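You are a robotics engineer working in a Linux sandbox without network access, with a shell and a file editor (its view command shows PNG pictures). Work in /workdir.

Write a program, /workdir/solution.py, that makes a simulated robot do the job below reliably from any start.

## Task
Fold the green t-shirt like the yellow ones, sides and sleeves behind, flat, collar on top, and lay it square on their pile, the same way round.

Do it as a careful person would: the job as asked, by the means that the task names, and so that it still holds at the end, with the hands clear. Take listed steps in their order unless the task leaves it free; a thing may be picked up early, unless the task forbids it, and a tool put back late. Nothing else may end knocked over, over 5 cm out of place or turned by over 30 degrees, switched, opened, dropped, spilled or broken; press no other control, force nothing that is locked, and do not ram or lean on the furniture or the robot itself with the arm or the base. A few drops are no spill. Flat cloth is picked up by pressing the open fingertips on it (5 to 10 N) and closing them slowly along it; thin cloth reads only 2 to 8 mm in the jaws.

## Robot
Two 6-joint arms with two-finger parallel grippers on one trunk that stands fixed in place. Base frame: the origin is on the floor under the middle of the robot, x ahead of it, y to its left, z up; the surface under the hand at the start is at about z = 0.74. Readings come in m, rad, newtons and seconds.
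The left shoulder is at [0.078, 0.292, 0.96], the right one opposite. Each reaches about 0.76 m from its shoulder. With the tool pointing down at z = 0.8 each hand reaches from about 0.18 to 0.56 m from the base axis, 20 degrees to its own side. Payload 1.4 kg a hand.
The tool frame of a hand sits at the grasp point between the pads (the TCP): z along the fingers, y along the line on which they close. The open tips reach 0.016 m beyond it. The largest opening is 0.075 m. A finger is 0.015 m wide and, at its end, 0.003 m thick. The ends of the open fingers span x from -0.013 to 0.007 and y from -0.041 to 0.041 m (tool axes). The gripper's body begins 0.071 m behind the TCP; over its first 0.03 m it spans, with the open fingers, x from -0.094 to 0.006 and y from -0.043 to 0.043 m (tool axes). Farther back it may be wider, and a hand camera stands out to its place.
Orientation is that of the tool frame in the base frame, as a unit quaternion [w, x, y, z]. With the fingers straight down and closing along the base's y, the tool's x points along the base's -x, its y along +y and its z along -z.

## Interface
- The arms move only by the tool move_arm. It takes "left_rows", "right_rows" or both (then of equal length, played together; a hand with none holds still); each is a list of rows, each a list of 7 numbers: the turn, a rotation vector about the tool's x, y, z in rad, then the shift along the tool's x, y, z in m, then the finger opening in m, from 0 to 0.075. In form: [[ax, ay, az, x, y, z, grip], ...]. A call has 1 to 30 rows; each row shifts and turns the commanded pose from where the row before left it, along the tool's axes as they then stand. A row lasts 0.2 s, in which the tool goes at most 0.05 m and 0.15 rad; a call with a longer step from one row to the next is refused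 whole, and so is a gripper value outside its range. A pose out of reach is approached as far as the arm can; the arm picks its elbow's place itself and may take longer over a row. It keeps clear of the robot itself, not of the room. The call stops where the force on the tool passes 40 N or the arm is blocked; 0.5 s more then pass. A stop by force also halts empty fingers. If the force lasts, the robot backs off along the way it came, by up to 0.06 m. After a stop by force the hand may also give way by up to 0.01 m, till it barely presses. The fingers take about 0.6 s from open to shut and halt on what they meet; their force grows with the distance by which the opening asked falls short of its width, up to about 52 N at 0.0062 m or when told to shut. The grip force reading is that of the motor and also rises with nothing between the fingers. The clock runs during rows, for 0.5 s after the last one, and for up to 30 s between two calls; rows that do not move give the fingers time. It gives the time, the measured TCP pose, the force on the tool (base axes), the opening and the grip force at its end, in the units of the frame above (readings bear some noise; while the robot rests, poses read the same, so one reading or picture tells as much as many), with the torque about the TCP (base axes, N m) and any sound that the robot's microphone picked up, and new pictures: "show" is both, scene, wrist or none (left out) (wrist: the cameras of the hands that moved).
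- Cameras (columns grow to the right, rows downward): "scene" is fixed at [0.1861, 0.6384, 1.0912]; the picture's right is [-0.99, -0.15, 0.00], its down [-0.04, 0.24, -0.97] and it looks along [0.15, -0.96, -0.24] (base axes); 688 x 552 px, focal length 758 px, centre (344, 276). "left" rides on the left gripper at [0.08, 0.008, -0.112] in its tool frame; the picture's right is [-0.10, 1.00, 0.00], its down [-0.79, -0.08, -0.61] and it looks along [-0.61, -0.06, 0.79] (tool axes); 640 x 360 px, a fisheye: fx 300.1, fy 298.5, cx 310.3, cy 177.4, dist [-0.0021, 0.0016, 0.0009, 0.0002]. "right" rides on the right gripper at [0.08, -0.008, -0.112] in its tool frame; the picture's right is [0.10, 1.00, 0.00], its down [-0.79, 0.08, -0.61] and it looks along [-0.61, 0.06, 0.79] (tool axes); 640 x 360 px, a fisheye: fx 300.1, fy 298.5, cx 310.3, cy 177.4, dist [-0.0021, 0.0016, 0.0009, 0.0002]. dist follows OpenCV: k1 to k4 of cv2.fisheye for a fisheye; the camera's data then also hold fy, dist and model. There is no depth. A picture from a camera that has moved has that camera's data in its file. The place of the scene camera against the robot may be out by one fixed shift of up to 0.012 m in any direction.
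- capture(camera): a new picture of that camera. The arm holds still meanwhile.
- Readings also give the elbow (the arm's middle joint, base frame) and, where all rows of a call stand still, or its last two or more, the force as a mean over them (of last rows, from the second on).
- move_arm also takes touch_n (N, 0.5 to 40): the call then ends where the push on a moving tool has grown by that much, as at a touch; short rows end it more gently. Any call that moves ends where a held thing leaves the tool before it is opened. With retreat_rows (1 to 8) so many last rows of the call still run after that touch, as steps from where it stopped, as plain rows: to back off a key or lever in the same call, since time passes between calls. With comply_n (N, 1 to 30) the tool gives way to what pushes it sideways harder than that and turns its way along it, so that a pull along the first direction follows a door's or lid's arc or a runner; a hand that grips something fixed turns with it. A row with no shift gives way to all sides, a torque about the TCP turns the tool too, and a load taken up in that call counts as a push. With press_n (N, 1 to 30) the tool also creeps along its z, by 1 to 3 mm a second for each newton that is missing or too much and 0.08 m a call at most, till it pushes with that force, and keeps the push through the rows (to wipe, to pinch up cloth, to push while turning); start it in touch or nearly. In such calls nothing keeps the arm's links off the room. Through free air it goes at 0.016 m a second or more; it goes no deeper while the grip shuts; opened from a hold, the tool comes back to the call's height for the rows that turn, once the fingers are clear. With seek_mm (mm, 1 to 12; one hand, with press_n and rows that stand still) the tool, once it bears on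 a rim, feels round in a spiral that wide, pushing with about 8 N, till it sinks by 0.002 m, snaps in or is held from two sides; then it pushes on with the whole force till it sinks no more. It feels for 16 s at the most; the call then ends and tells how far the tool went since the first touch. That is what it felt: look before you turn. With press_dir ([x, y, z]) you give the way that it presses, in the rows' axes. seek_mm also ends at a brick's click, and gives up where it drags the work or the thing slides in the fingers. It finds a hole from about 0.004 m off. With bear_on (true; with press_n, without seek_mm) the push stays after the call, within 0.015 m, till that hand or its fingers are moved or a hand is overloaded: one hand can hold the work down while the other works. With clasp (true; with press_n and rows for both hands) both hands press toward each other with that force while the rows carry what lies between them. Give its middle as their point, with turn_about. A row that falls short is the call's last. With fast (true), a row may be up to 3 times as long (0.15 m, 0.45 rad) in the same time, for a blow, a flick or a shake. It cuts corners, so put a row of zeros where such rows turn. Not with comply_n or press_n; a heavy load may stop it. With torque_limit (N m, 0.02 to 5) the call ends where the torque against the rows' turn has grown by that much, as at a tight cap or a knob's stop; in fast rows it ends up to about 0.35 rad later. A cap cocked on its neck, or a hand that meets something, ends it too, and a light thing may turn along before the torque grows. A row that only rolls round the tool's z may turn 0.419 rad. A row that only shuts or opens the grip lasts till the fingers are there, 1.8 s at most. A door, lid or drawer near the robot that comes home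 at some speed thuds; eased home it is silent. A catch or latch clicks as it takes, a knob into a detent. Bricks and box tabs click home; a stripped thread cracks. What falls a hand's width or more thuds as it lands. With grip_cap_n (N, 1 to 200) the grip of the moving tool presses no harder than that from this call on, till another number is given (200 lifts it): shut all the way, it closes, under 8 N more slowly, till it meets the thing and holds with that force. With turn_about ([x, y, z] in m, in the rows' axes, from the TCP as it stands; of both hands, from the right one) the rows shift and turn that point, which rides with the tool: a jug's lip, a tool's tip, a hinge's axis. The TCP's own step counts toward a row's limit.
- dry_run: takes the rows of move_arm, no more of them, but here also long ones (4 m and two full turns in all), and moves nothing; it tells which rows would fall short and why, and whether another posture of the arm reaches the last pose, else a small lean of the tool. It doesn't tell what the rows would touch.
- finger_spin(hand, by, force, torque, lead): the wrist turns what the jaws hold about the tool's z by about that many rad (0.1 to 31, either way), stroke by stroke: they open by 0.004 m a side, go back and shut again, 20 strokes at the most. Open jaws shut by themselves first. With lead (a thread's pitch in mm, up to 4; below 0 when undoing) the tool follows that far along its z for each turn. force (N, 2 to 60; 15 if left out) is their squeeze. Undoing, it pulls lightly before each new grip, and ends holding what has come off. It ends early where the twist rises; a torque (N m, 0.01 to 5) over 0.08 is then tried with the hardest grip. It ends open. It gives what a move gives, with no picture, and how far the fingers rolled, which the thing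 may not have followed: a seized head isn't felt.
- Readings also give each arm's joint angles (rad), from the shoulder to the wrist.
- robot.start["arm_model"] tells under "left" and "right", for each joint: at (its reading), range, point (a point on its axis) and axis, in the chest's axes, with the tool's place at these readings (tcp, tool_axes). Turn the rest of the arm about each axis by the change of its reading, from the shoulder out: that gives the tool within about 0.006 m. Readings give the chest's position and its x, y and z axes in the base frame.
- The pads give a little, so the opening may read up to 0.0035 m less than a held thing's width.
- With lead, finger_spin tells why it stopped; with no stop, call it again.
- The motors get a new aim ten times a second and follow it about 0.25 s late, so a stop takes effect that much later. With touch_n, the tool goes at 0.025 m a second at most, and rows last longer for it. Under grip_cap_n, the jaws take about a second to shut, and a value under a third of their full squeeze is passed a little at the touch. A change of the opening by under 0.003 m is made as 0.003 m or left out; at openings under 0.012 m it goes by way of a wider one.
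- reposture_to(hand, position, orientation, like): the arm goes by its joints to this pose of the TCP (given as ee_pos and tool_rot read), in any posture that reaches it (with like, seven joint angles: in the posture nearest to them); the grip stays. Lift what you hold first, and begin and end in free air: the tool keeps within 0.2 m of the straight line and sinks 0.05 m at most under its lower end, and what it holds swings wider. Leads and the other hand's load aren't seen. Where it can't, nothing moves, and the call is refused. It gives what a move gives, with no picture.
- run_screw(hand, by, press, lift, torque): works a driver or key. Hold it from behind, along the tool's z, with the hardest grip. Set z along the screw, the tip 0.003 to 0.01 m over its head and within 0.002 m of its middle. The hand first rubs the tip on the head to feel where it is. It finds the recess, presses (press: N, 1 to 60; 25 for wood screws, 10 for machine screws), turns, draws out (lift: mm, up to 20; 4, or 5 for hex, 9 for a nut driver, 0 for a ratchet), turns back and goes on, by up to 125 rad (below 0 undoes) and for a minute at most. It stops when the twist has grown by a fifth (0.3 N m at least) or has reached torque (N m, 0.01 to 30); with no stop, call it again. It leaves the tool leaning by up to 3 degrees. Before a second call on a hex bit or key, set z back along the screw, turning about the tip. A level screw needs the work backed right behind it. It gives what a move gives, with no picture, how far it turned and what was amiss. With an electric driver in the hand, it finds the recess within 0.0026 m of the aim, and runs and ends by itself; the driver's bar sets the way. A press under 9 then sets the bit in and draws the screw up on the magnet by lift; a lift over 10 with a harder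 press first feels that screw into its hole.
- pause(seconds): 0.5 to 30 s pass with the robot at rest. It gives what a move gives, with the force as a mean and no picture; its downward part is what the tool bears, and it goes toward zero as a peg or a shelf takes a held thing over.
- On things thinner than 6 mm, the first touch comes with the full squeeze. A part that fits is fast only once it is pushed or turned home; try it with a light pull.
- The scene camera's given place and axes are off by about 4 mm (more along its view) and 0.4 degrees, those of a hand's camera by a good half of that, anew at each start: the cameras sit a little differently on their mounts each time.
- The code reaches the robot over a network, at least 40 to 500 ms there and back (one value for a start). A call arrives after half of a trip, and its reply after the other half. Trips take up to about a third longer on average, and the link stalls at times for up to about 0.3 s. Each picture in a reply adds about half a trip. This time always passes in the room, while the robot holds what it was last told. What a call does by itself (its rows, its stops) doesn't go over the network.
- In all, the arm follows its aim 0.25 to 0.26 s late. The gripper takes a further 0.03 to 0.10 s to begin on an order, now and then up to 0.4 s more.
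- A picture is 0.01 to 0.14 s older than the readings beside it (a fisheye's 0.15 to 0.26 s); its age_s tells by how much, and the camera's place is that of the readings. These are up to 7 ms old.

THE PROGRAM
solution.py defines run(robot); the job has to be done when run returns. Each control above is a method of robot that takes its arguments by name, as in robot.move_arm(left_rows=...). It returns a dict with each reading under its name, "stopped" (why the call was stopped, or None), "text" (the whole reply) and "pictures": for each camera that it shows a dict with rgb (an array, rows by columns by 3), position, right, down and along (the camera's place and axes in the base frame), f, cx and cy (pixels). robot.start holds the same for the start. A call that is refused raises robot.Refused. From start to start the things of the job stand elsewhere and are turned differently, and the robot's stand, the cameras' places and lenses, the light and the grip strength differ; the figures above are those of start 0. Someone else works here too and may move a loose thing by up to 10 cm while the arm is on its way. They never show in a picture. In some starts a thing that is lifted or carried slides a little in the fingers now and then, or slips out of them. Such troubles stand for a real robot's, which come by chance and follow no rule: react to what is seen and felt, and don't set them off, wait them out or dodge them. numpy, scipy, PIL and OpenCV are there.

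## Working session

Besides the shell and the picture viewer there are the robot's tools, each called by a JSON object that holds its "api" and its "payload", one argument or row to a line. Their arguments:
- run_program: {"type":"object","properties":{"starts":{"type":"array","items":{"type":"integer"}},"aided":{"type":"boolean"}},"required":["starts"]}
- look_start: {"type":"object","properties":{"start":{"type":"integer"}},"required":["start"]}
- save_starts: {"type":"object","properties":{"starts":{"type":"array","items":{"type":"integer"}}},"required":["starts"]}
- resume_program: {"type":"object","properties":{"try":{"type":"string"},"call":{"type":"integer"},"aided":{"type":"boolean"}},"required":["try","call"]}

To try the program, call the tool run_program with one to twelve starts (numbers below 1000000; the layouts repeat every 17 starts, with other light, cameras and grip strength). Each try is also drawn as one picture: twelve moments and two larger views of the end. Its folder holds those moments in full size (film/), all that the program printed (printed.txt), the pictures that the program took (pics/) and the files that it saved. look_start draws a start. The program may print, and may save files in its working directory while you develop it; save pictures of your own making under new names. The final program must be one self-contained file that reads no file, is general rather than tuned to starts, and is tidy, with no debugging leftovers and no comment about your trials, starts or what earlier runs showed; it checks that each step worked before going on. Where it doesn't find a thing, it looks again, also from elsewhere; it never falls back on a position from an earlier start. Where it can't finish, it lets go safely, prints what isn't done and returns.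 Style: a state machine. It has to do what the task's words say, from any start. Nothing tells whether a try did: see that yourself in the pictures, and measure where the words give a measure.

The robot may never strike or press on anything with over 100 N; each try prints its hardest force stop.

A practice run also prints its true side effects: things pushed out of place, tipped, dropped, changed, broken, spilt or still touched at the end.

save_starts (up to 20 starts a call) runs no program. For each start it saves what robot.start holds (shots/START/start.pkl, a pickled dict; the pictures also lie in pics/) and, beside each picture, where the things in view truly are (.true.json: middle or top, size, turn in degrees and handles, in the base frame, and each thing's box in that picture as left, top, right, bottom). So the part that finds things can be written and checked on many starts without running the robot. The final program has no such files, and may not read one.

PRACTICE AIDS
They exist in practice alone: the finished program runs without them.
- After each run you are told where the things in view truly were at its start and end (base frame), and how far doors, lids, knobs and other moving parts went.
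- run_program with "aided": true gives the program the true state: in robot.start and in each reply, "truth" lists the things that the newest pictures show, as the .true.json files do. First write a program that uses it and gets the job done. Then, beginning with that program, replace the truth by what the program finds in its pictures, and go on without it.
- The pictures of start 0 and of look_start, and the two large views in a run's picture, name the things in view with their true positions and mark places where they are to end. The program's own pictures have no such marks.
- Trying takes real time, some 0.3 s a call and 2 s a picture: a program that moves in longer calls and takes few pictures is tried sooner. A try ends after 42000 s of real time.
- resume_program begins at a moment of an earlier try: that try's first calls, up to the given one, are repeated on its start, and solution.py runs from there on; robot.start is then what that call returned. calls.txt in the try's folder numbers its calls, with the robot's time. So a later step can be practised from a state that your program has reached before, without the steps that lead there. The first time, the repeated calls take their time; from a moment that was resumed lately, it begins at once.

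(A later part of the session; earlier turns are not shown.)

View /workdir/dev/v.png

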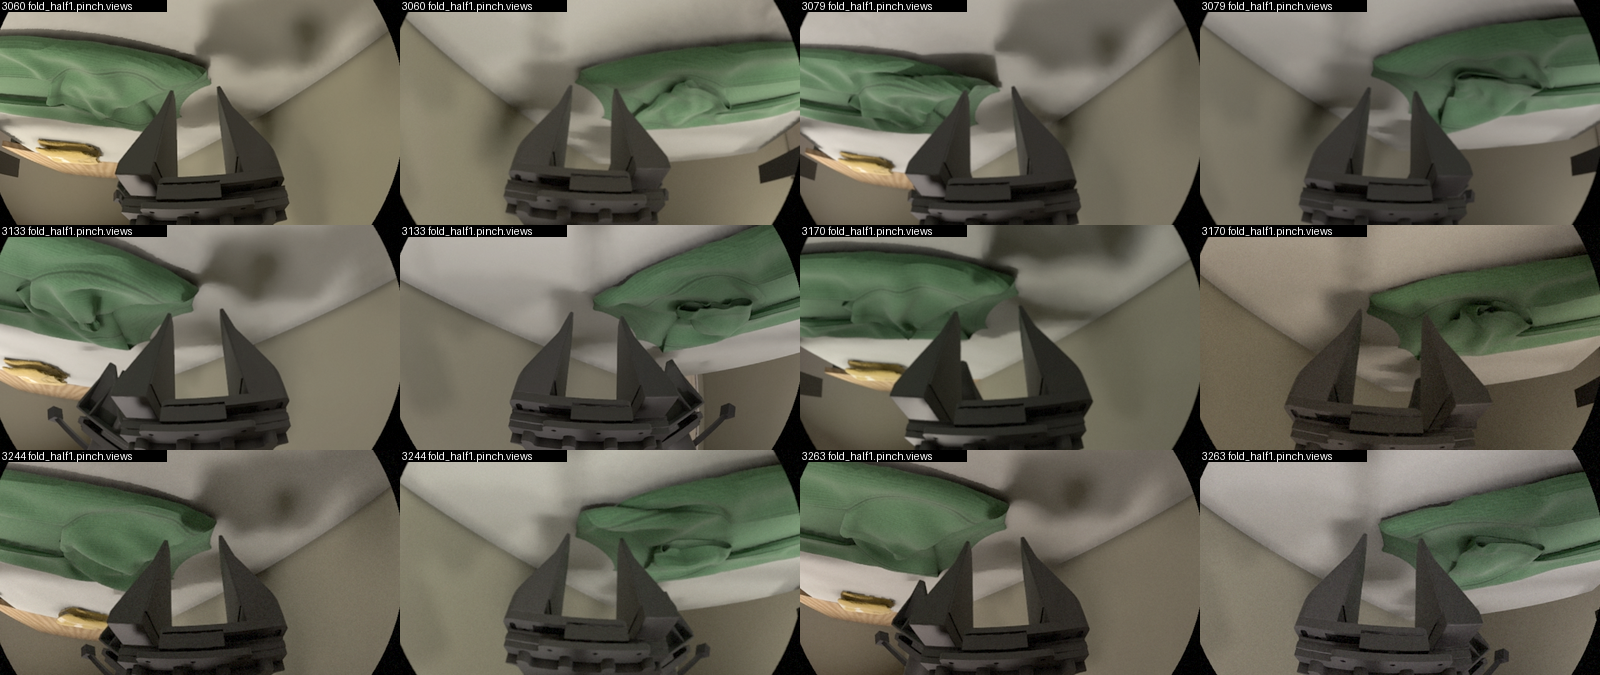

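View /workdir/dev/v2.png

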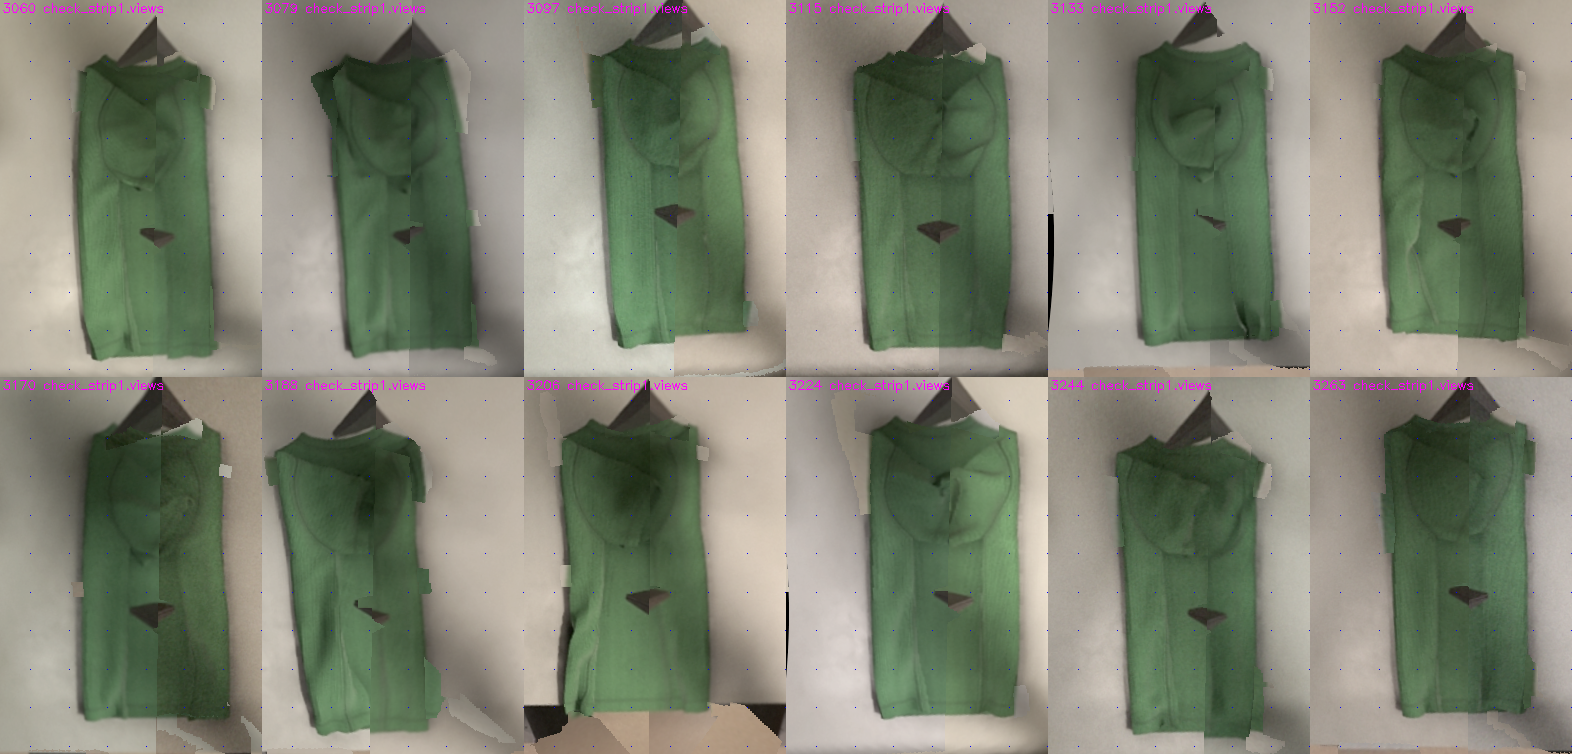

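```bash
cd /workdir && ls . src dev runs | head -150 && wc -l src/*.py
```

```text
.:
build.sh
dev
mkres.py
pics
runs
shots
solution.py
src
start0

dev:
base.py
c1.py
c2.py
c3.py
c4.py
c5.py
c6.py
c7.py
c8.py
e1.py
e2.py
e3.py
e4.py
e5.py
e6.py
e7.py
e8.py
e9.py
fake.py
fake_hooks.py
harness.py
k1.py
k2.py
k3.py
k4.py
lib.py
m0.png
m1.png
m2.png
mont.py
p1.py
p2.py
p3.py
pl.py
pl2.py
prim.py
probes.pkl
probes2.pkl
r1.py
r2.py
t1.py
t2.py
t3.py
t4.py
t5.py
t6.py
t7.py
t8.py
tags.py
top.py
v.png
v1.png
v2.png

runs:
002_start1
003_start0
004_start0
004_start17
004_start34
005_start0
005_start102
005_start119
005_start136
005_start153
005_start17
005_start170
005_start187
005_start34
005_start51
005_start68
005_start85
006_start0
007_start0
007_start1
007_start19
007_start21
007_start30
007_start31
007_start37
007_start40
007_start41
007_start43
007_start5
007_start50
008_start206
008_start227
008_start253
008_start259
008_start272
008_start292
008_start307
008_start339
008_start345
008_start364
008_start383
008_start401
009_start1020
009_start1021
009_start1022
009_start1023
009_start1025
009_start1027
009_start1028
009_start1029
009_start1030
009_start1031
009_start1034
009_start1035
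010_start2040
010_start2064
010_start2076
010_start2096
010_start2121
010_start2128
010_start2152
010_start2170
010_start2190
010_start2202
010_start2214
010_start2228
011_start2202
012_start2202
013_start2202
014_start3060
014_start3079
014_start3097
014_start3115
014_start3133
014_start3152
014_start3170
014_start3188
014_start3206
014_start3224
014_start3244
014_start3263

  329 src/a_motion.py
  251 src/b_camera.py
  154 src/c_hands.py
  289 src/d_job.py
 1023 total
```

```bash
cd /workdir && cat src/a_motion.py src/b_camera.py
```

```text
"""Fold the green t-shirt and lay it on the pile of yellow ones."""
import cv2
import numpy as np
from scipy.optimize import least_squares
from scipy.spatial.transform import Rotation

HANDS = ("left", "right")
SIDE = {"left": 1, "right": -1}
OTHER = {"left": "right", "right": "left"}
TABLE = 0.740
UP = np.array([0.0, 0.0, 1.0])


class Failed(Exception):
    """A step did not work."""


# ------------------------------------------------------------------ poses
# A pose is (x, y, z, heading, tilt, lean): the place of the fingertips and three angles in degrees.
# At zero angles the fingers point down and close along y. The heading turns them about the vertical,
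# the tilt points them along the line on which they close, and the lean points them across that line.

DOWN = np.diag([-1.0, 1.0, -1.0])
TIP = np.array([-0.003, 0.0, 0.016])


def turn(vector):
    return Rotation.from_rotvec(vector).as_matrix()


def turn_vector(matrix):
    return Rotation.from_matrix(matrix).as_rotvec()


def to_frames(poses):
    """TCP places and tool axes of poses."""
    poses = np.atleast_2d(poses)
    axes = Rotation.from_euler("ZXY", poses[:, 3:6] * [1, 1, -1], degrees=True).as_matrix() @ DOWN
    return poses[:, :3] - axes @ TIP, axes


def to_pose(place, axes):
    angles = Rotation.from_matrix(axes @ DOWN).as_euler("ZXY", degrees=True) * [1, 1, -1]
    return np.r_[place + axes @ TIP, angles]


def blend(knots, count):
    """count evenly spread samples of the polyline through knots."""
    knots = np.asarray(knots, float)
    at = np.linspace(0, len(knots) - 1, count)
    return np.maximum(0, 1 - abs(at[:, None] - np.arange(len(knots)))) @ knots


def wrapped(degrees):
    return (degrees + 180) % 360 - 180


def bearing(vector):
    return np.degrees(np.arctan2(vector[1], vector[0]))


def raised(pose, by):
    return np.asarray(pose, float) + [0, 0, by, 0, 0, 0]


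# ------------------------------------------------------------------ arms

# Balls that cover the hand (x, y, z, radius in the tool frame): fingers, body, wrist, camera.
HAND_BALLS = np.array([
    [-.005, 0, 0, .016], [-.015, 0, -.035, .028], [-.070, 0, -.050, .028],
    [-.014, -.022, -.071, .024], [-.014, .022, -.071, .024], [-.074, -.022, -.071, .024], [-.074, .022, -.071, .024],
    [-.044, 0, -.095, .036], [-.044, 0, -.135, .032], [-.044, 0, -.175, .036],
    [.020, 0, -.112, .008], [.050, 0, -.112, .008], [.083, 0, -.110, .020]])
RADII = np.r_[HAND_BALLS[:, 3], 0.036, 0.044, [0.038] * 6, 0.047, [0.04] * 4, 0.07]
# The hand's outermost corners, without and with its fingertips.
HAND_CORNERS = np.array([[x, side * y, z] for side in (-1, 1) for x, y, z in [
    (.006, .043, -.071), (-.094, .043, -.071), (-.094, .025, -.04), (.09, .005, -.1), (.095, .005, -.12)]])
ALL_CORNERS = np.vstack([HAND_CORNERS, [[x, y, .016] for x in (-.013, .007) for y in (-.016, .016)]])
BEAM = np.array([0.184, 0.876])     # front and top of the room kept round the beam that carries the arms


class Arm:
    """Kinematics of one arm, the error of its readings, and what it was last told."""

    USED = [0, 1, 3, 4, 5, 6]

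    def __init__(self, model, chest):
        self.zero = np.array(model["at"])[self.USED]
        self.limits = np.array(model["range"])[self.USED]
        self.points = np.array(model["point"])[self.USED] + chest
        axes = np.array(model["axis"])[self.USED]
        self.axes = axes / np.linalg.norm(axes, axis=1, keepdims=True)
        self.tcp = np.array(model["tcp"]) + chest
        self.tool = Rotation.from_matrix(np.array(model["tool_axes"]).T).as_matrix()
        (place,), (tool,), (joints,) = self.forward(np.array([[0, 0, 0, 0, np.pi / 2, 0]]))
        self.side = -np.sign(self.axes[0, 2])
        self.foot = joints[0, :2]
        self.shoulder = np.array([joints[1, 0] - joints[0, 0], joints[1, 2]])
        forearm = joints[3] - joints[2]
        self.lengths = np.linalg.norm(joints[2] - joints[1]), np.linalg.norm(forearm), joints[4, 2] - joints[3, 2]
        self.kink = np.arctan2(forearm[0], forearm[2])
        self.wrist_to_tcp = tool.T @ (place - joints[3] - self.lengths[2] * UP)
        self.error = np.zeros(6)      # offsets of the three wrist joints, then a shift of the TCP
        self.place = self.frame = self.grip = None

    def forward(self, q):
        """TCP places, tool axes and joint places at the joint angles q (one set in each row)."""
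        frame, shift, joints = np.tile(np.eye(3), (len(q), 1, 1)), np.zeros((len(q), 3)), []
        for i in range(6):
            joints.append(frame @ self.points[i] + shift)
            frame = frame @ turn(np.outer(q[:, i] - self.zero[i], self.axes[i]))
            shift = joints[-1] - frame @ self.points[i]
        return frame @ self.tcp + shift, frame @ self.tool, np.stack(joints, 1)

    def inverse(self, place, frame):
        """Joint angles, their margins to the limits (negative: out of reach), and the balls' middles."""
        upper, fore, last = self.lengths
        wrist = place - frame @ self.wrist_to_tcp
        flat = wrist[:, :2] - self.foot
        radius = np.linalg.norm(flat, axis=1)
        out = np.c_[flat / radius[:, None], 0 * radius]
        across = np.cross(UP, out)

        def ray(pitch):
            return np.sin(pitch)[:, None] * out + np.cos(pitch)[:, None] * UP

        fingers = frame[:, :, 2]
        pitch = np.arctan2((fingers * out).sum(1), fingers[:, 2]) % (2 * np.pi)
        span = np.c_[radius - last * np.sin(pitch), wrist[:, 2] - last * np.cos(pitch)] - self.shoulder
        stretch = ((span ** 2).sum(1) - upper ** 2 - fore ** 2) / (2 * upper * fore)
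        bend = np.arccos(np.clip(stretch, -1, 1))
        lift = np.arctan2(*span.T) - np.arctan2(fore * np.sin(bend), upper + fore * np.cos(bend))
        motor = ray(pitch - np.pi / 2)
        roll = np.einsum("ni,nij->nj", motor, frame)
        q = np.c_[-self.side * np.arctan2(flat[:, 1], flat[:, 0]), lift, bend - self.kink,
                  pitch - lift - bend + self.kink,
                  np.pi / 2 + self.side * np.arcsin(np.clip((fingers * across).sum(1), -1, 1)),
                  np.arctan2(-self.side * roll[:, 1], -roll[:, 0])]
        margins = np.c_[np.minimum(q - self.limits[:, 0], self.limits[:, 1] - q), 1.0 - stretch]
        shoulder = np.r_[self.foot, self.shoulder[1]] + self.shoulder[0] * out
        elbow = shoulder + upper * ray(lift)
        balls = np.concatenate([
            place[:, None] + HAND_BALLS[:, :3] @ frame.transpose(0, 2, 1),
            (wrist + 0.066 * motor)[:, None], (wrist - 0.05 * ray(pitch))[:, None],
            np.linspace(elbow + 0.06 * ray(lift + q[:, 2] - np.pi / 2), wrist - last * ray(pitch), 7, axis=1),
            np.linspace(shoulder, elbow, 5, axis=1)], axis=1)
        return q, margins, balls

    def wrist_axes(self, q, frame):
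        """Axes of the three wrist joints, as rows."""
        azimuth, pitch = -self.side * q[:, 0], q[:, 1:4].sum(1)
        c, s = np.cos(azimuth), np.sin(azimuth)
        return np.stack([np.c_[-s, c, 0 * c], np.c_[-np.cos(pitch) * c, -np.cos(pitch) * s, np.sin(pitch)],
                         frame[:, :, 2]], 1)

    def as_read(self, poses):
        """What the readings show when the hand truly is at these poses."""
        place, frame = to_frames(poses)
        axes = self.wrist_axes(self.inverse(place, frame)[0], frame)
        return place - self.error[3:], turn(-self.error[:3] @ axes) @ frame

    def as_true(self, place, frame, error=None):
        """Where the hand truly is when the readings show this place and frame."""
        error = self.error if error is None else error
        axes = self.wrist_axes(self.inverse(place[None], frame[None])[0], frame[None])[0]
        return place + error[3:], turn(error[:3] @ axes) @ frame


class Body:
    """Plans and plays the motions of both arms."""

    def __init__(self, robot):
        self.robot = robot
        self.reply = robot.start
        chest = np.array(robot.start["chest position"])
        self.arms = {hand: Arm(robot.start["arm_model"][hand], chest) for hand in HANDS}
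        self.pile = None
        for hand, arm in self.arms.items():
            arm.place, arm.frame = self.reading(hand)
            arm.grip = 0.075

    def reading(self, hand):
        w, x, y, z = self.reply[hand + "_tool_rot"]
        return np.array(self.reply[hand + "_ee_pos"], float), Rotation.from_quat([x, y, z, w]).as_matrix()

    def pose(self, hand):
        return to_pose(*self.arms[hand].as_true(*self.reading(hand)))

    def holds(self, hand):
        return self.reply[hand + "_gripper_width"] > 0.0007

    # Planning

    def shortfalls(self, frames):
        """By how much (m) motions lack reach, or room from the robot itself, the table and the pile."""
        balls, lacks = {}, []
        for hand, arm in self.arms.items():
            _, margins, balls[hand] = arm.inverse(*frames.get(hand, (arm.place[None], arm.frame[None])))
            if hand not in frames:
                continue
            places, axes = frames[hand]
            corners = places[:, None] + ALL_CORNERS @ axes.transpose(0, 2, 1)
            bulk, beyond = corners[:, :len(HAND_CORNERS)], corners[..., ::2] - BEAM
            lacks += [0.15 * (0.13 - margins), 0.002 - beyond.max(-1), TABLE + 0.022 - bulk[..., 2]]
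            if self.pile is not None:
                lacks.append(0.016 - self.pile.distance(bulk))
        apart = np.linalg.norm(balls["left"][:, :, None] - balls["right"][:, None], axis=-1)
        lacks.append((0.034 + RADII[:, None] + RADII - apart).max(2))
        return np.maximum(0, np.concatenate([lack.ravel() for lack in lacks]))

    def plan(self, wishes, leeway):
        """Bend the angles of the wished paths as little as makes them possible.

        leeway gives, for knots along a path, the degrees of heading, tilt and lean that are cheap to give.
        Returns the paths and their cost, which is infinite where they are still not possible."""
        hands = list(wishes)
        count = len(wishes[hands[0]])
        leeway = np.array(leeway, float)

        def paths(x):
            knots = x.reshape(len(hands), -1, 3) * leeway
            return {hand: wishes[hand] + np.c_[np.zeros((count, 3)), blend(knot, count)]
                    for hand, knot in zip(hands, knots)}

        def lacks(x):
            return self.shortfalls({hand: self.arms[hand].as_read(path) for hand, path in paths(x).items()})

        def residuals(x):
            changes = np.diff(x.reshape(len(hands), -1, 3) * leeway, axis=1) / 20
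            return np.r_[x, changes.ravel(), lacks(x) / 0.002]

        fit = least_squares(residuals, np.zeros(len(hands) * leeway.size), max_nfev=25, ftol=1e-2)
        return paths(fit.x), 2 * fit.cost if lacks(fit.x).max() < 0.008 else np.inf

    def best_plan(self, choices, leeway):
        """The cheapest plan among several wishes; a cheap one is taken at once."""
        best, least = None, np.inf
        for wishes in choices:
            paths, cost = self.plan(wishes, leeway)
            if cost < least:
                best, least = paths, cost
            if least < 5:
                break
        if best is None:
            raise Failed("the arms cannot make the move")
        return best

    # Moving

    def call(self, rows, **options):
        """Play rows. Returns whether they all ran."""
        self.reply = self.robot.move_arm(**{hand + "_rows": rows[hand] for hand in rows}, **options)
        whole = not self.reply["stopped"] and not any("out of reach" in key for key in self.reply)
        for hand in rows:
            arm, (place, frame) = self.arms[hand], self.reading(hand)
            if not whole:
                arm.place, arm.frame = place, frame
            elif "press_n" in options:
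                arm.place = arm.place + frame[:, 2] * ((place - arm.place) @ frame[:, 2] + 0.004)
        return whole

    def play(self, frames, grip=None, step=0.03, **options):
        """Move through frames, given as the readings would show them, in rows no longer than step."""
        most_turn = 0.28 if options.get("fast") else 0.13
        ways, effort = {}, 0
        for hand, (places, axes) in frames.items():
            arm = self.arms[hand]
            places, axes = np.vstack([arm.place, places]), np.concatenate([arm.frame[None], axes])
            turns = turn_vector(axes[:-1].transpose(0, 2, 1) @ axes[1:])
            ways[hand] = places, axes, turns
            effort = np.maximum(effort, np.maximum(np.linalg.norm(np.diff(places, axis=0), axis=1) / step,
                                                   np.linalg.norm(turns, axis=1) / most_turn))
        total = np.r_[0, np.cumsum(effort + 1e-6)]
        at = np.interp(np.linspace(0, total[-1], int(total[-1]) + 2)[1:], total, np.arange(len(total)))
        for part in np.array_split(at, (len(at) + 29) // 30):
            rows = {hand: [] for hand in ways}
            for hand, (places, axes, turns) in ways.items():
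                arm = self.arms[hand]
                arm.grip = arm.grip if grip is None else grip
                for t in part:
                    i = min(int(t), len(turns) - 1)
                    place, frame = places[i] + (t - i) * (places[i + 1] - places[i]), axes[i] @ turn((t - i) * turns[i])
                    rows[hand].append(np.r_[turn_vector(arm.frame.T @ frame), (place - arm.place) @ arm.frame,
                                            arm.grip].tolist())
                    arm.place, arm.frame = place, frame
            if not self.call(rows, **options):
                return False
        return True

    def follow(self, paths, **options):
        return self.play({hand: self.arms[hand].as_read(path) for hand, path in paths.items()}, **options)

    def travel(self, goals, grip=None):
        """Go through free air to the goal poses, on ways that keep clear of everything."""
        hands, count = list(goals), 19
        ends, floors = [], []
        for hand in hands:
            arm = self.arms[hand]
            ends.append([arm.inverse(arm.place[None], arm.frame[None])[0][0], arm.inverse(*arm.as_read(goals[hand]))[0][0]])
            first, last = arm.place + arm.frame @ TIP, goals[hand][:3]
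            ramp = np.linspace(0, 0.8, count) * np.linalg.norm((last - first)[:2])
            floors.append(np.minimum(np.minimum(first[2] + ramp, last[2] + ramp[::-1]) - 0.008, TABLE + 0.085))
        straight = np.array([blend(pair, 4) for pair in ends])

        def frames(x):
            knots = straight + np.pad(x.reshape(len(hands), 2, 6), [(0, 0), (1, 1), (0, 0)])
            return {hand: self.arms[hand].forward(blend(knot, count))[:2] for hand, knot in zip(hands, knots)}

        def lacks(x):
            way = frames(x)
            low = [floor - (places + axes @ TIP)[:, 2] for floor, (places, axes) in zip(floors, way.values())]
            return np.r_[self.shortfalls(way), np.maximum(0, np.ravel(low))]

        x = np.zeros(12 * len(hands))
        if lacks(x).max() > 0.004:
            x = least_squares(lambda x: np.r_[x / 0.2, lacks(x) / 0.002], x, max_nfev=20, ftol=1e-2, x_scale=0.2).x
        if lacks(x).max() > 0.025 or not self.play(frames(x), grip, step=0.06, fast=True):
            return False
        for hand in hands:
            arm, (place, frame) = self.arms[hand], self.reading(hand)
            arm.place = (arm.place + place) / 2
            arm.frame = arm.frame @ turn(turn_vector(arm.frame.T @ frame) / 2)
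        return True

    def still(self, hands, grips, **options):
        """Rows that only work the fingers."""
        for hand in hands:
            self.arms[hand].grip = grips[-1]
        return self.call({hand: [[0.0] * 6 + [float(grip)] for grip in grips] for hand in hands}, **options)


# ------------------------------------------------------------------ pictures

# Half the outline of the spread shirt: (along the shirt from its hem, across from its middle).
HALF_SHIRT = np.array([[0, .1505], [.2305, .150], [.217, .188], [.298, .2365], [.306, .2305], [.3485, .1523],
                       [.3854, .064], [.396, .05], [.3845, .027]])
SHIRT = np.vstack([HALF_SHIRT * [1, -1], [[.382, 0]], HALF_SHIRT[::-1]])
CLOTH = TABLE + 0.002
# The same for a folded shirt of the pile, from its middle.
HALF_FOLDED = np.array([[-.097, .02], [-.093, .055], [-.082, .08], [.06, .086], [.074, .075], [.08, .06], [.091, .047]])
FOLDED = np.vstack([HALF_FOLDED * [1, -1], [[.085, 0]], HALF_FOLDED[::-1]])


class Spot:
    """A place and heading (degrees) on the table, with axes u ahead and v to the left."""

    def __init__(self, x, y, heading):
        self.origin, self.heading = np.array([x, y], float), float(heading)
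        self.axes = turn([0, 0, np.radians(heading)])[:2, :2]

    def world(self, points):
        return self.origin + np.asarray(points) @ self.axes.T

    def local(self, points):
        return (np.asarray(points)[..., :2] - self.origin) @ self.axes

    def moved(self, u, v, heading=0):
        return Spot(*self.world([u, v]), self.heading + heading)

    def pose(self, u, v, height, heading=0, tilt=0, lean=0):
        return np.r_[self.world([u, v]), TABLE + height, self.heading + heading, tilt, lean]


class Pile(Spot):
    """The pile of folded shirts, with u toward the collar."""

    length, width, height = 0.199, 0.18, 0.041

    def distance(self, points):
        beyond = np.concatenate([abs(self.local(points)) - [self.length / 2, self.width / 2],
                                 points[..., 2:] - TABLE - self.height], -1)
        return np.linalg.norm(np.maximum(beyond, 0), axis=-1) + np.minimum(beyond.max(-1), 0)


def outside(points, polygon):
    """Signed distances of points from an anticlockwise polygon."""
    sides = np.roll(polygon, -1, 0) - polygon
    offsets = points[:, None] - polygon
    offsets = offsets - np.clip((offsets * sides).sum(-1) / (sides ** 2).sum(-1), 0, 1)[..., None] * sides
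    nearest = (offsets ** 2).sum(-1).argmin(1)
    offsets, sides = offsets[np.arange(len(points)), nearest], sides[nearest]
    return np.linalg.norm(offsets, axis=1) * np.sign(offsets[:, 0] * sides[:, 1] - offsets[:, 1] * sides[:, 0])


def blobs(score, low, high):
    """The patches where score is over low and on average over high."""
    mask = cv2.morphologyEx((score > low).astype(np.uint8), cv2.MORPH_OPEN, np.ones((3, 3), np.uint8))
    _, labels = cv2.connectedComponents(mask)
    sizes = np.bincount(labels.ravel())
    return ((sizes > 150) & (np.bincount(labels.ravel(), score.ravel()) > high * sizes))[labels] & (labels > 0)


def rim(mask, image, contrast):
    """Pixels on the rim of mask, where it is at least contrast times as bright outside as inside."""
    contours, _ = cv2.findContours(mask.astype(np.uint8), cv2.RETR_EXTERNAL, cv2.CHAIN_APPROX_NONE)
    pixels = np.vstack([np.zeros((0, 2), int)] + [contour[::3, 0] for contour in contours])
    pixels = pixels[((pixels > 5) & (pixels < np.array(mask.shape[::-1]) - 6)).all(1)]
    if not len(pixels):
        return pixels.astype(float)
    slope = np.stack(np.gradient(cv2.GaussianBlur(mask.astype(np.float32), (0, 0), 2))[::-1], -1)
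    outward = -slope[pixels[:, 1], pixels[:, 0]]
    outward /= np.linalg.norm(outward, axis=1, keepdims=True) + 1e-9
    steps = np.arange(-4, 4.01, 0.25)
    line = (pixels[:, None] + outward[:, None] * steps[:, None]).astype(np.float32)
    profile = cv2.remap(image, line[..., 0], line[..., 1], cv2.INTER_LINEAR)
    darker = (profile < (profile[:, :1] + profile[:, -1:]) / 2).sum(1)
    exact = pixels + outward * (steps[0] + 0.25 * darker - 0.125)[:, None]
    return exact[profile[:, -1] > contrast * profile[:, 0] + 5]


class View:
    """A picture of a hand's camera."""

    def __init__(self, body, hand, picture):
        self.hand, self.arm, self.picture = hand, body.arms[hand], picture
        self.place, self.frame = body.reading(hand)
        axes = Rotation.from_matrix(np.array([picture["right"], picture["down"], picture["along"]]).T).as_matrix()
        self.mount = (picture["position"] - self.place) @ self.frame, self.frame.T @ axes
        self.focus = np.array([picture["f"], picture.get("fy", picture["f"])])
        self.centre = np.array([picture["cx"], picture["cy"]])
        red, green, blue = cv2.split(cv2.GaussianBlur(picture["rgb"].astype(np.float32), (0, 0), 0.9))
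        self.masks = {"green": blobs(np.minimum(green - red, green - blue) / (green + 8), 0.11, 0.15),
                      "yellow": blobs((np.minimum(red, green) - blue) / (green + 8), 0.3, 0.41)}
        self.rims = {"green": self.rays(rim(self.masks["green"], red, 1.7)),
                     "yellow": self.rays(rim(self.masks["yellow"], blue, 1.25))}
        self.bright = red > 0.45 * np.percentile(red, 95)

    def bend(self, angle):
        return np.polyval([*self.picture["dist"][::-1], 1], angle ** 2)

    def rays(self, pixels):
        flat = (pixels - self.centre) / self.focus
        radius = np.linalg.norm(flat, axis=1) + 1e-9
        angle = radius / self.bend(radius / self.bend(radius))
        return np.c_[flat * (np.sin(angle) / radius)[:, None], np.cos(angle)]

    def camera(self, error=None):
        place, frame = self.arm.as_true(self.place, self.frame, error)
        return place + frame @ self.mount[0], frame @ self.mount[1]

    def ground(self, rays, z, error=None):
        """Where rays meet the level z."""
        place, axes = self.camera(error)
        rays = rays @ axes.T
        return place + rays * ((z - place[2]) / np.minimum(rays[:, 2], -0.02))[:, None]

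    def pixels(self, points):
        place, axes = self.camera()
        seen = (points - place) @ axes
        radius = np.linalg.norm(seen[..., :2], axis=-1) + 1e-9
        angle = np.arctan2(radius, seen[..., 2])
        return self.centre + self.focus * seen[..., :2] * (angle * self.bend(angle) / radius)[..., None]

    def sample(self, mask, flat, z):
        """The mask at the places flat on the level z."""
        pixels = self.pixels(np.concatenate([flat, flat[..., :1] * 0 + z], -1)).astype(np.float32)
        return cv2.remap(mask.astype(np.uint8), pixels[..., 0], pixels[..., 1], cv2.INTER_NEAREST) > 0

    def misfit(self, rays, z, spot, outline, error=None):
        """By about how many pixels rays miss an outline that lies at spot on the level z."""
        points, (place, _) = self.ground(rays, z, error), self.camera(error)
        reach = np.linalg.norm(points - place, axis=1)
        return outside(spot.local(points), outline) * self.focus[0] * np.sqrt((place[2] - z) / reach ** 3)


def search(views, colour, z, outline, headings=range(-180, 180, 6)):
    """The rough place of an outline of this colour on the table, and the share of it that is seen filled."""
    cell = 0.008
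    flat = np.dstack(np.mgrid[-0.1:1.0:cell, -0.9:0.7:cell])
    votes, counts = 0, 0
    for view in views:
        mask = view.masks[colour]
        weight = np.linalg.norm(np.dstack([flat, flat[..., 0] * 0 + z]) - view.camera()[0], axis=-1) ** -3
        yes, no = view.sample(mask, flat, z), view.sample(view.bright & ~mask, flat, z)
        votes, counts = votes + weight * yes - weight * no, counts + weight * (yes | no)
    evidence, found = (votes / (counts + 1)).astype(np.float32), []
    middle = (outline.min(0) + outline.max(0)) / 2
    half = int(np.linalg.norm(outline - middle, axis=1).max() / cell) + 1
    for heading in headings:
        corners = Spot(0, 0, heading).world(outline - middle)[:, ::-1] / cell + half
        stencil = cv2.fillPoly(np.zeros((2 * half + 1,) * 2, np.float32), [np.round(corners).astype(np.int32)], 1)
        scores = cv2.filter2D(evidence, -1, stencil / stencil.sum())
        best = np.unravel_index(scores.argmax(), scores.shape)
        found.append((Spot(*flat[best], heading).moved(*-middle), scores[best]))
    return max(found, key=lambda item: item[1])


def settle(residuals, count, scales=(12, 4, 1.5)):
    """Robust least squares from zero, ever less tolerant of outliers."""
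    x = np.zeros(count)
    for scale in scales:
        x = least_squares(residuals, x, loss="cauchy", f_scale=scale, max_nfev=12, ftol=1e-3).x
    return x


def find_shirt(views):
    """The spread shirt's place. Its outline also tells the errors of the wrists, which are set here."""
    rough, score = search(views, "green", CLOTH, SHIRT)
    views = [view for view in views if len(view.rims["green"]) > 20]
    if score < 0.5 or {view.hand for view in views} != set(HANDS):
        return None

    def unpack(x):
        errors = {hand: np.r_[0.05 * x[3 + 3 * i:6 + 3 * i], 0, 0, 0] for i, hand in enumerate(HANDS)}
        return rough.moved(*x[:3] * [0.02, 0.02, 4]), errors

    def residuals(x):
        spot, errors = unpack(x)
        return np.concatenate([view.misfit(view.rims["green"][::2], CLOTH, spot, SHIRT, errors[view.hand])
                               for view in views] + [2 * x[3:]])

    x = settle(residuals, 9)
    if np.median(abs(residuals(x))) > 2.5:
        return None
    spot, errors = unpack(x)
    for view in views:
        view.arm.error = errors[view.hand]
    return spot


def find_folded(views, colour, z):
    """The place of a folded shirt. Its outline and its print, which lies toward the fold, tell where the collar is."""
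    rough, score = search(views, colour, z, FOLDED)
    rims = [(view, view.rims[colour][::2]) for view in views if len(view.rims[colour]) > 20]
    if score < 0.4 or not rims:
        return None
    fits = []
    for quarter in range(4):
        def place(x):
            return rough.moved(*x[:3] * [0.01, 0.01, 4] + [0, 0, 90 * quarter])

        def residuals(x):
            return np.concatenate([view.misfit(rays, z, place(x), FOLDED * (1 + 0.03 * x[3:]))
                                   for view, rays in rims] + [x[3:]])

        x = settle(residuals, 5, (12, 4))
        patch = place(x).world(np.dstack(np.mgrid[-.085:-.02:.004, -.035:.035:.004]))
        printed = np.mean([view.sample(view.bright & ~view.masks[colour], patch, z + 0.01) for view, _ in rims])
        fits.append((np.minimum(abs(residuals(x)), 6).mean() - 10 * printed, place(x)))
    spot = min(fits, key=lambda fit: fit[0])[1]
    return Spot(*spot.origin, wrapped(spot.heading))


def extents(views, colour, z, spot):
    """The lowest and the highest (u, v) that the cloth of this colour covers round spot."""
    lows, highs = [], []
    for view in views:
        local = spot.local(view.ground(view.rims[colour], z))
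        local = local[np.linalg.norm(local, axis=1) < 0.3]
        if len(local) < 20:
            return None
        lows.append(np.percentile(local, 1, axis=0))
        highs.append(np.percentile(local, 99, axis=0))
    return np.max(lows, axis=0), np.min(highs, axis=0)


def rim_points(views, z):
    return np.vstack([view.ground(view.rims["green"], z) for view in views])[:, :2]


def onto_rim(points, spot, window, reach):
    """spot moved along its u onto the rim that runs across it within reach; None if none is seen."""
    local = spot.local(points)
    near = (abs(local) < [reach, window]).all(1)
    return spot.moved(np.median(local[near, 0]), 0) if near.sum() >= 3 else None


def fit_part(points, spot, outline, about, radius):
    """spot moved so that the part of the outline round the point about lies on the rim."""
    for scale in (0.01, 0.004, 0.002):
        pivot = spot.moved(*about)
        near = points[np.linalg.norm(points - pivot.origin, axis=1) < radius + 2 * scale]
        if len(near) < 12:
            return None

        def place(x):
            return pivot.moved(*x * [0.02, 0.02, 10]).moved(*-np.array(about))

        spot = place(settle(lambda x: np.r_[outside(place(x).local(near), outline) / scale, x], 3, [1]))
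    return spot
```

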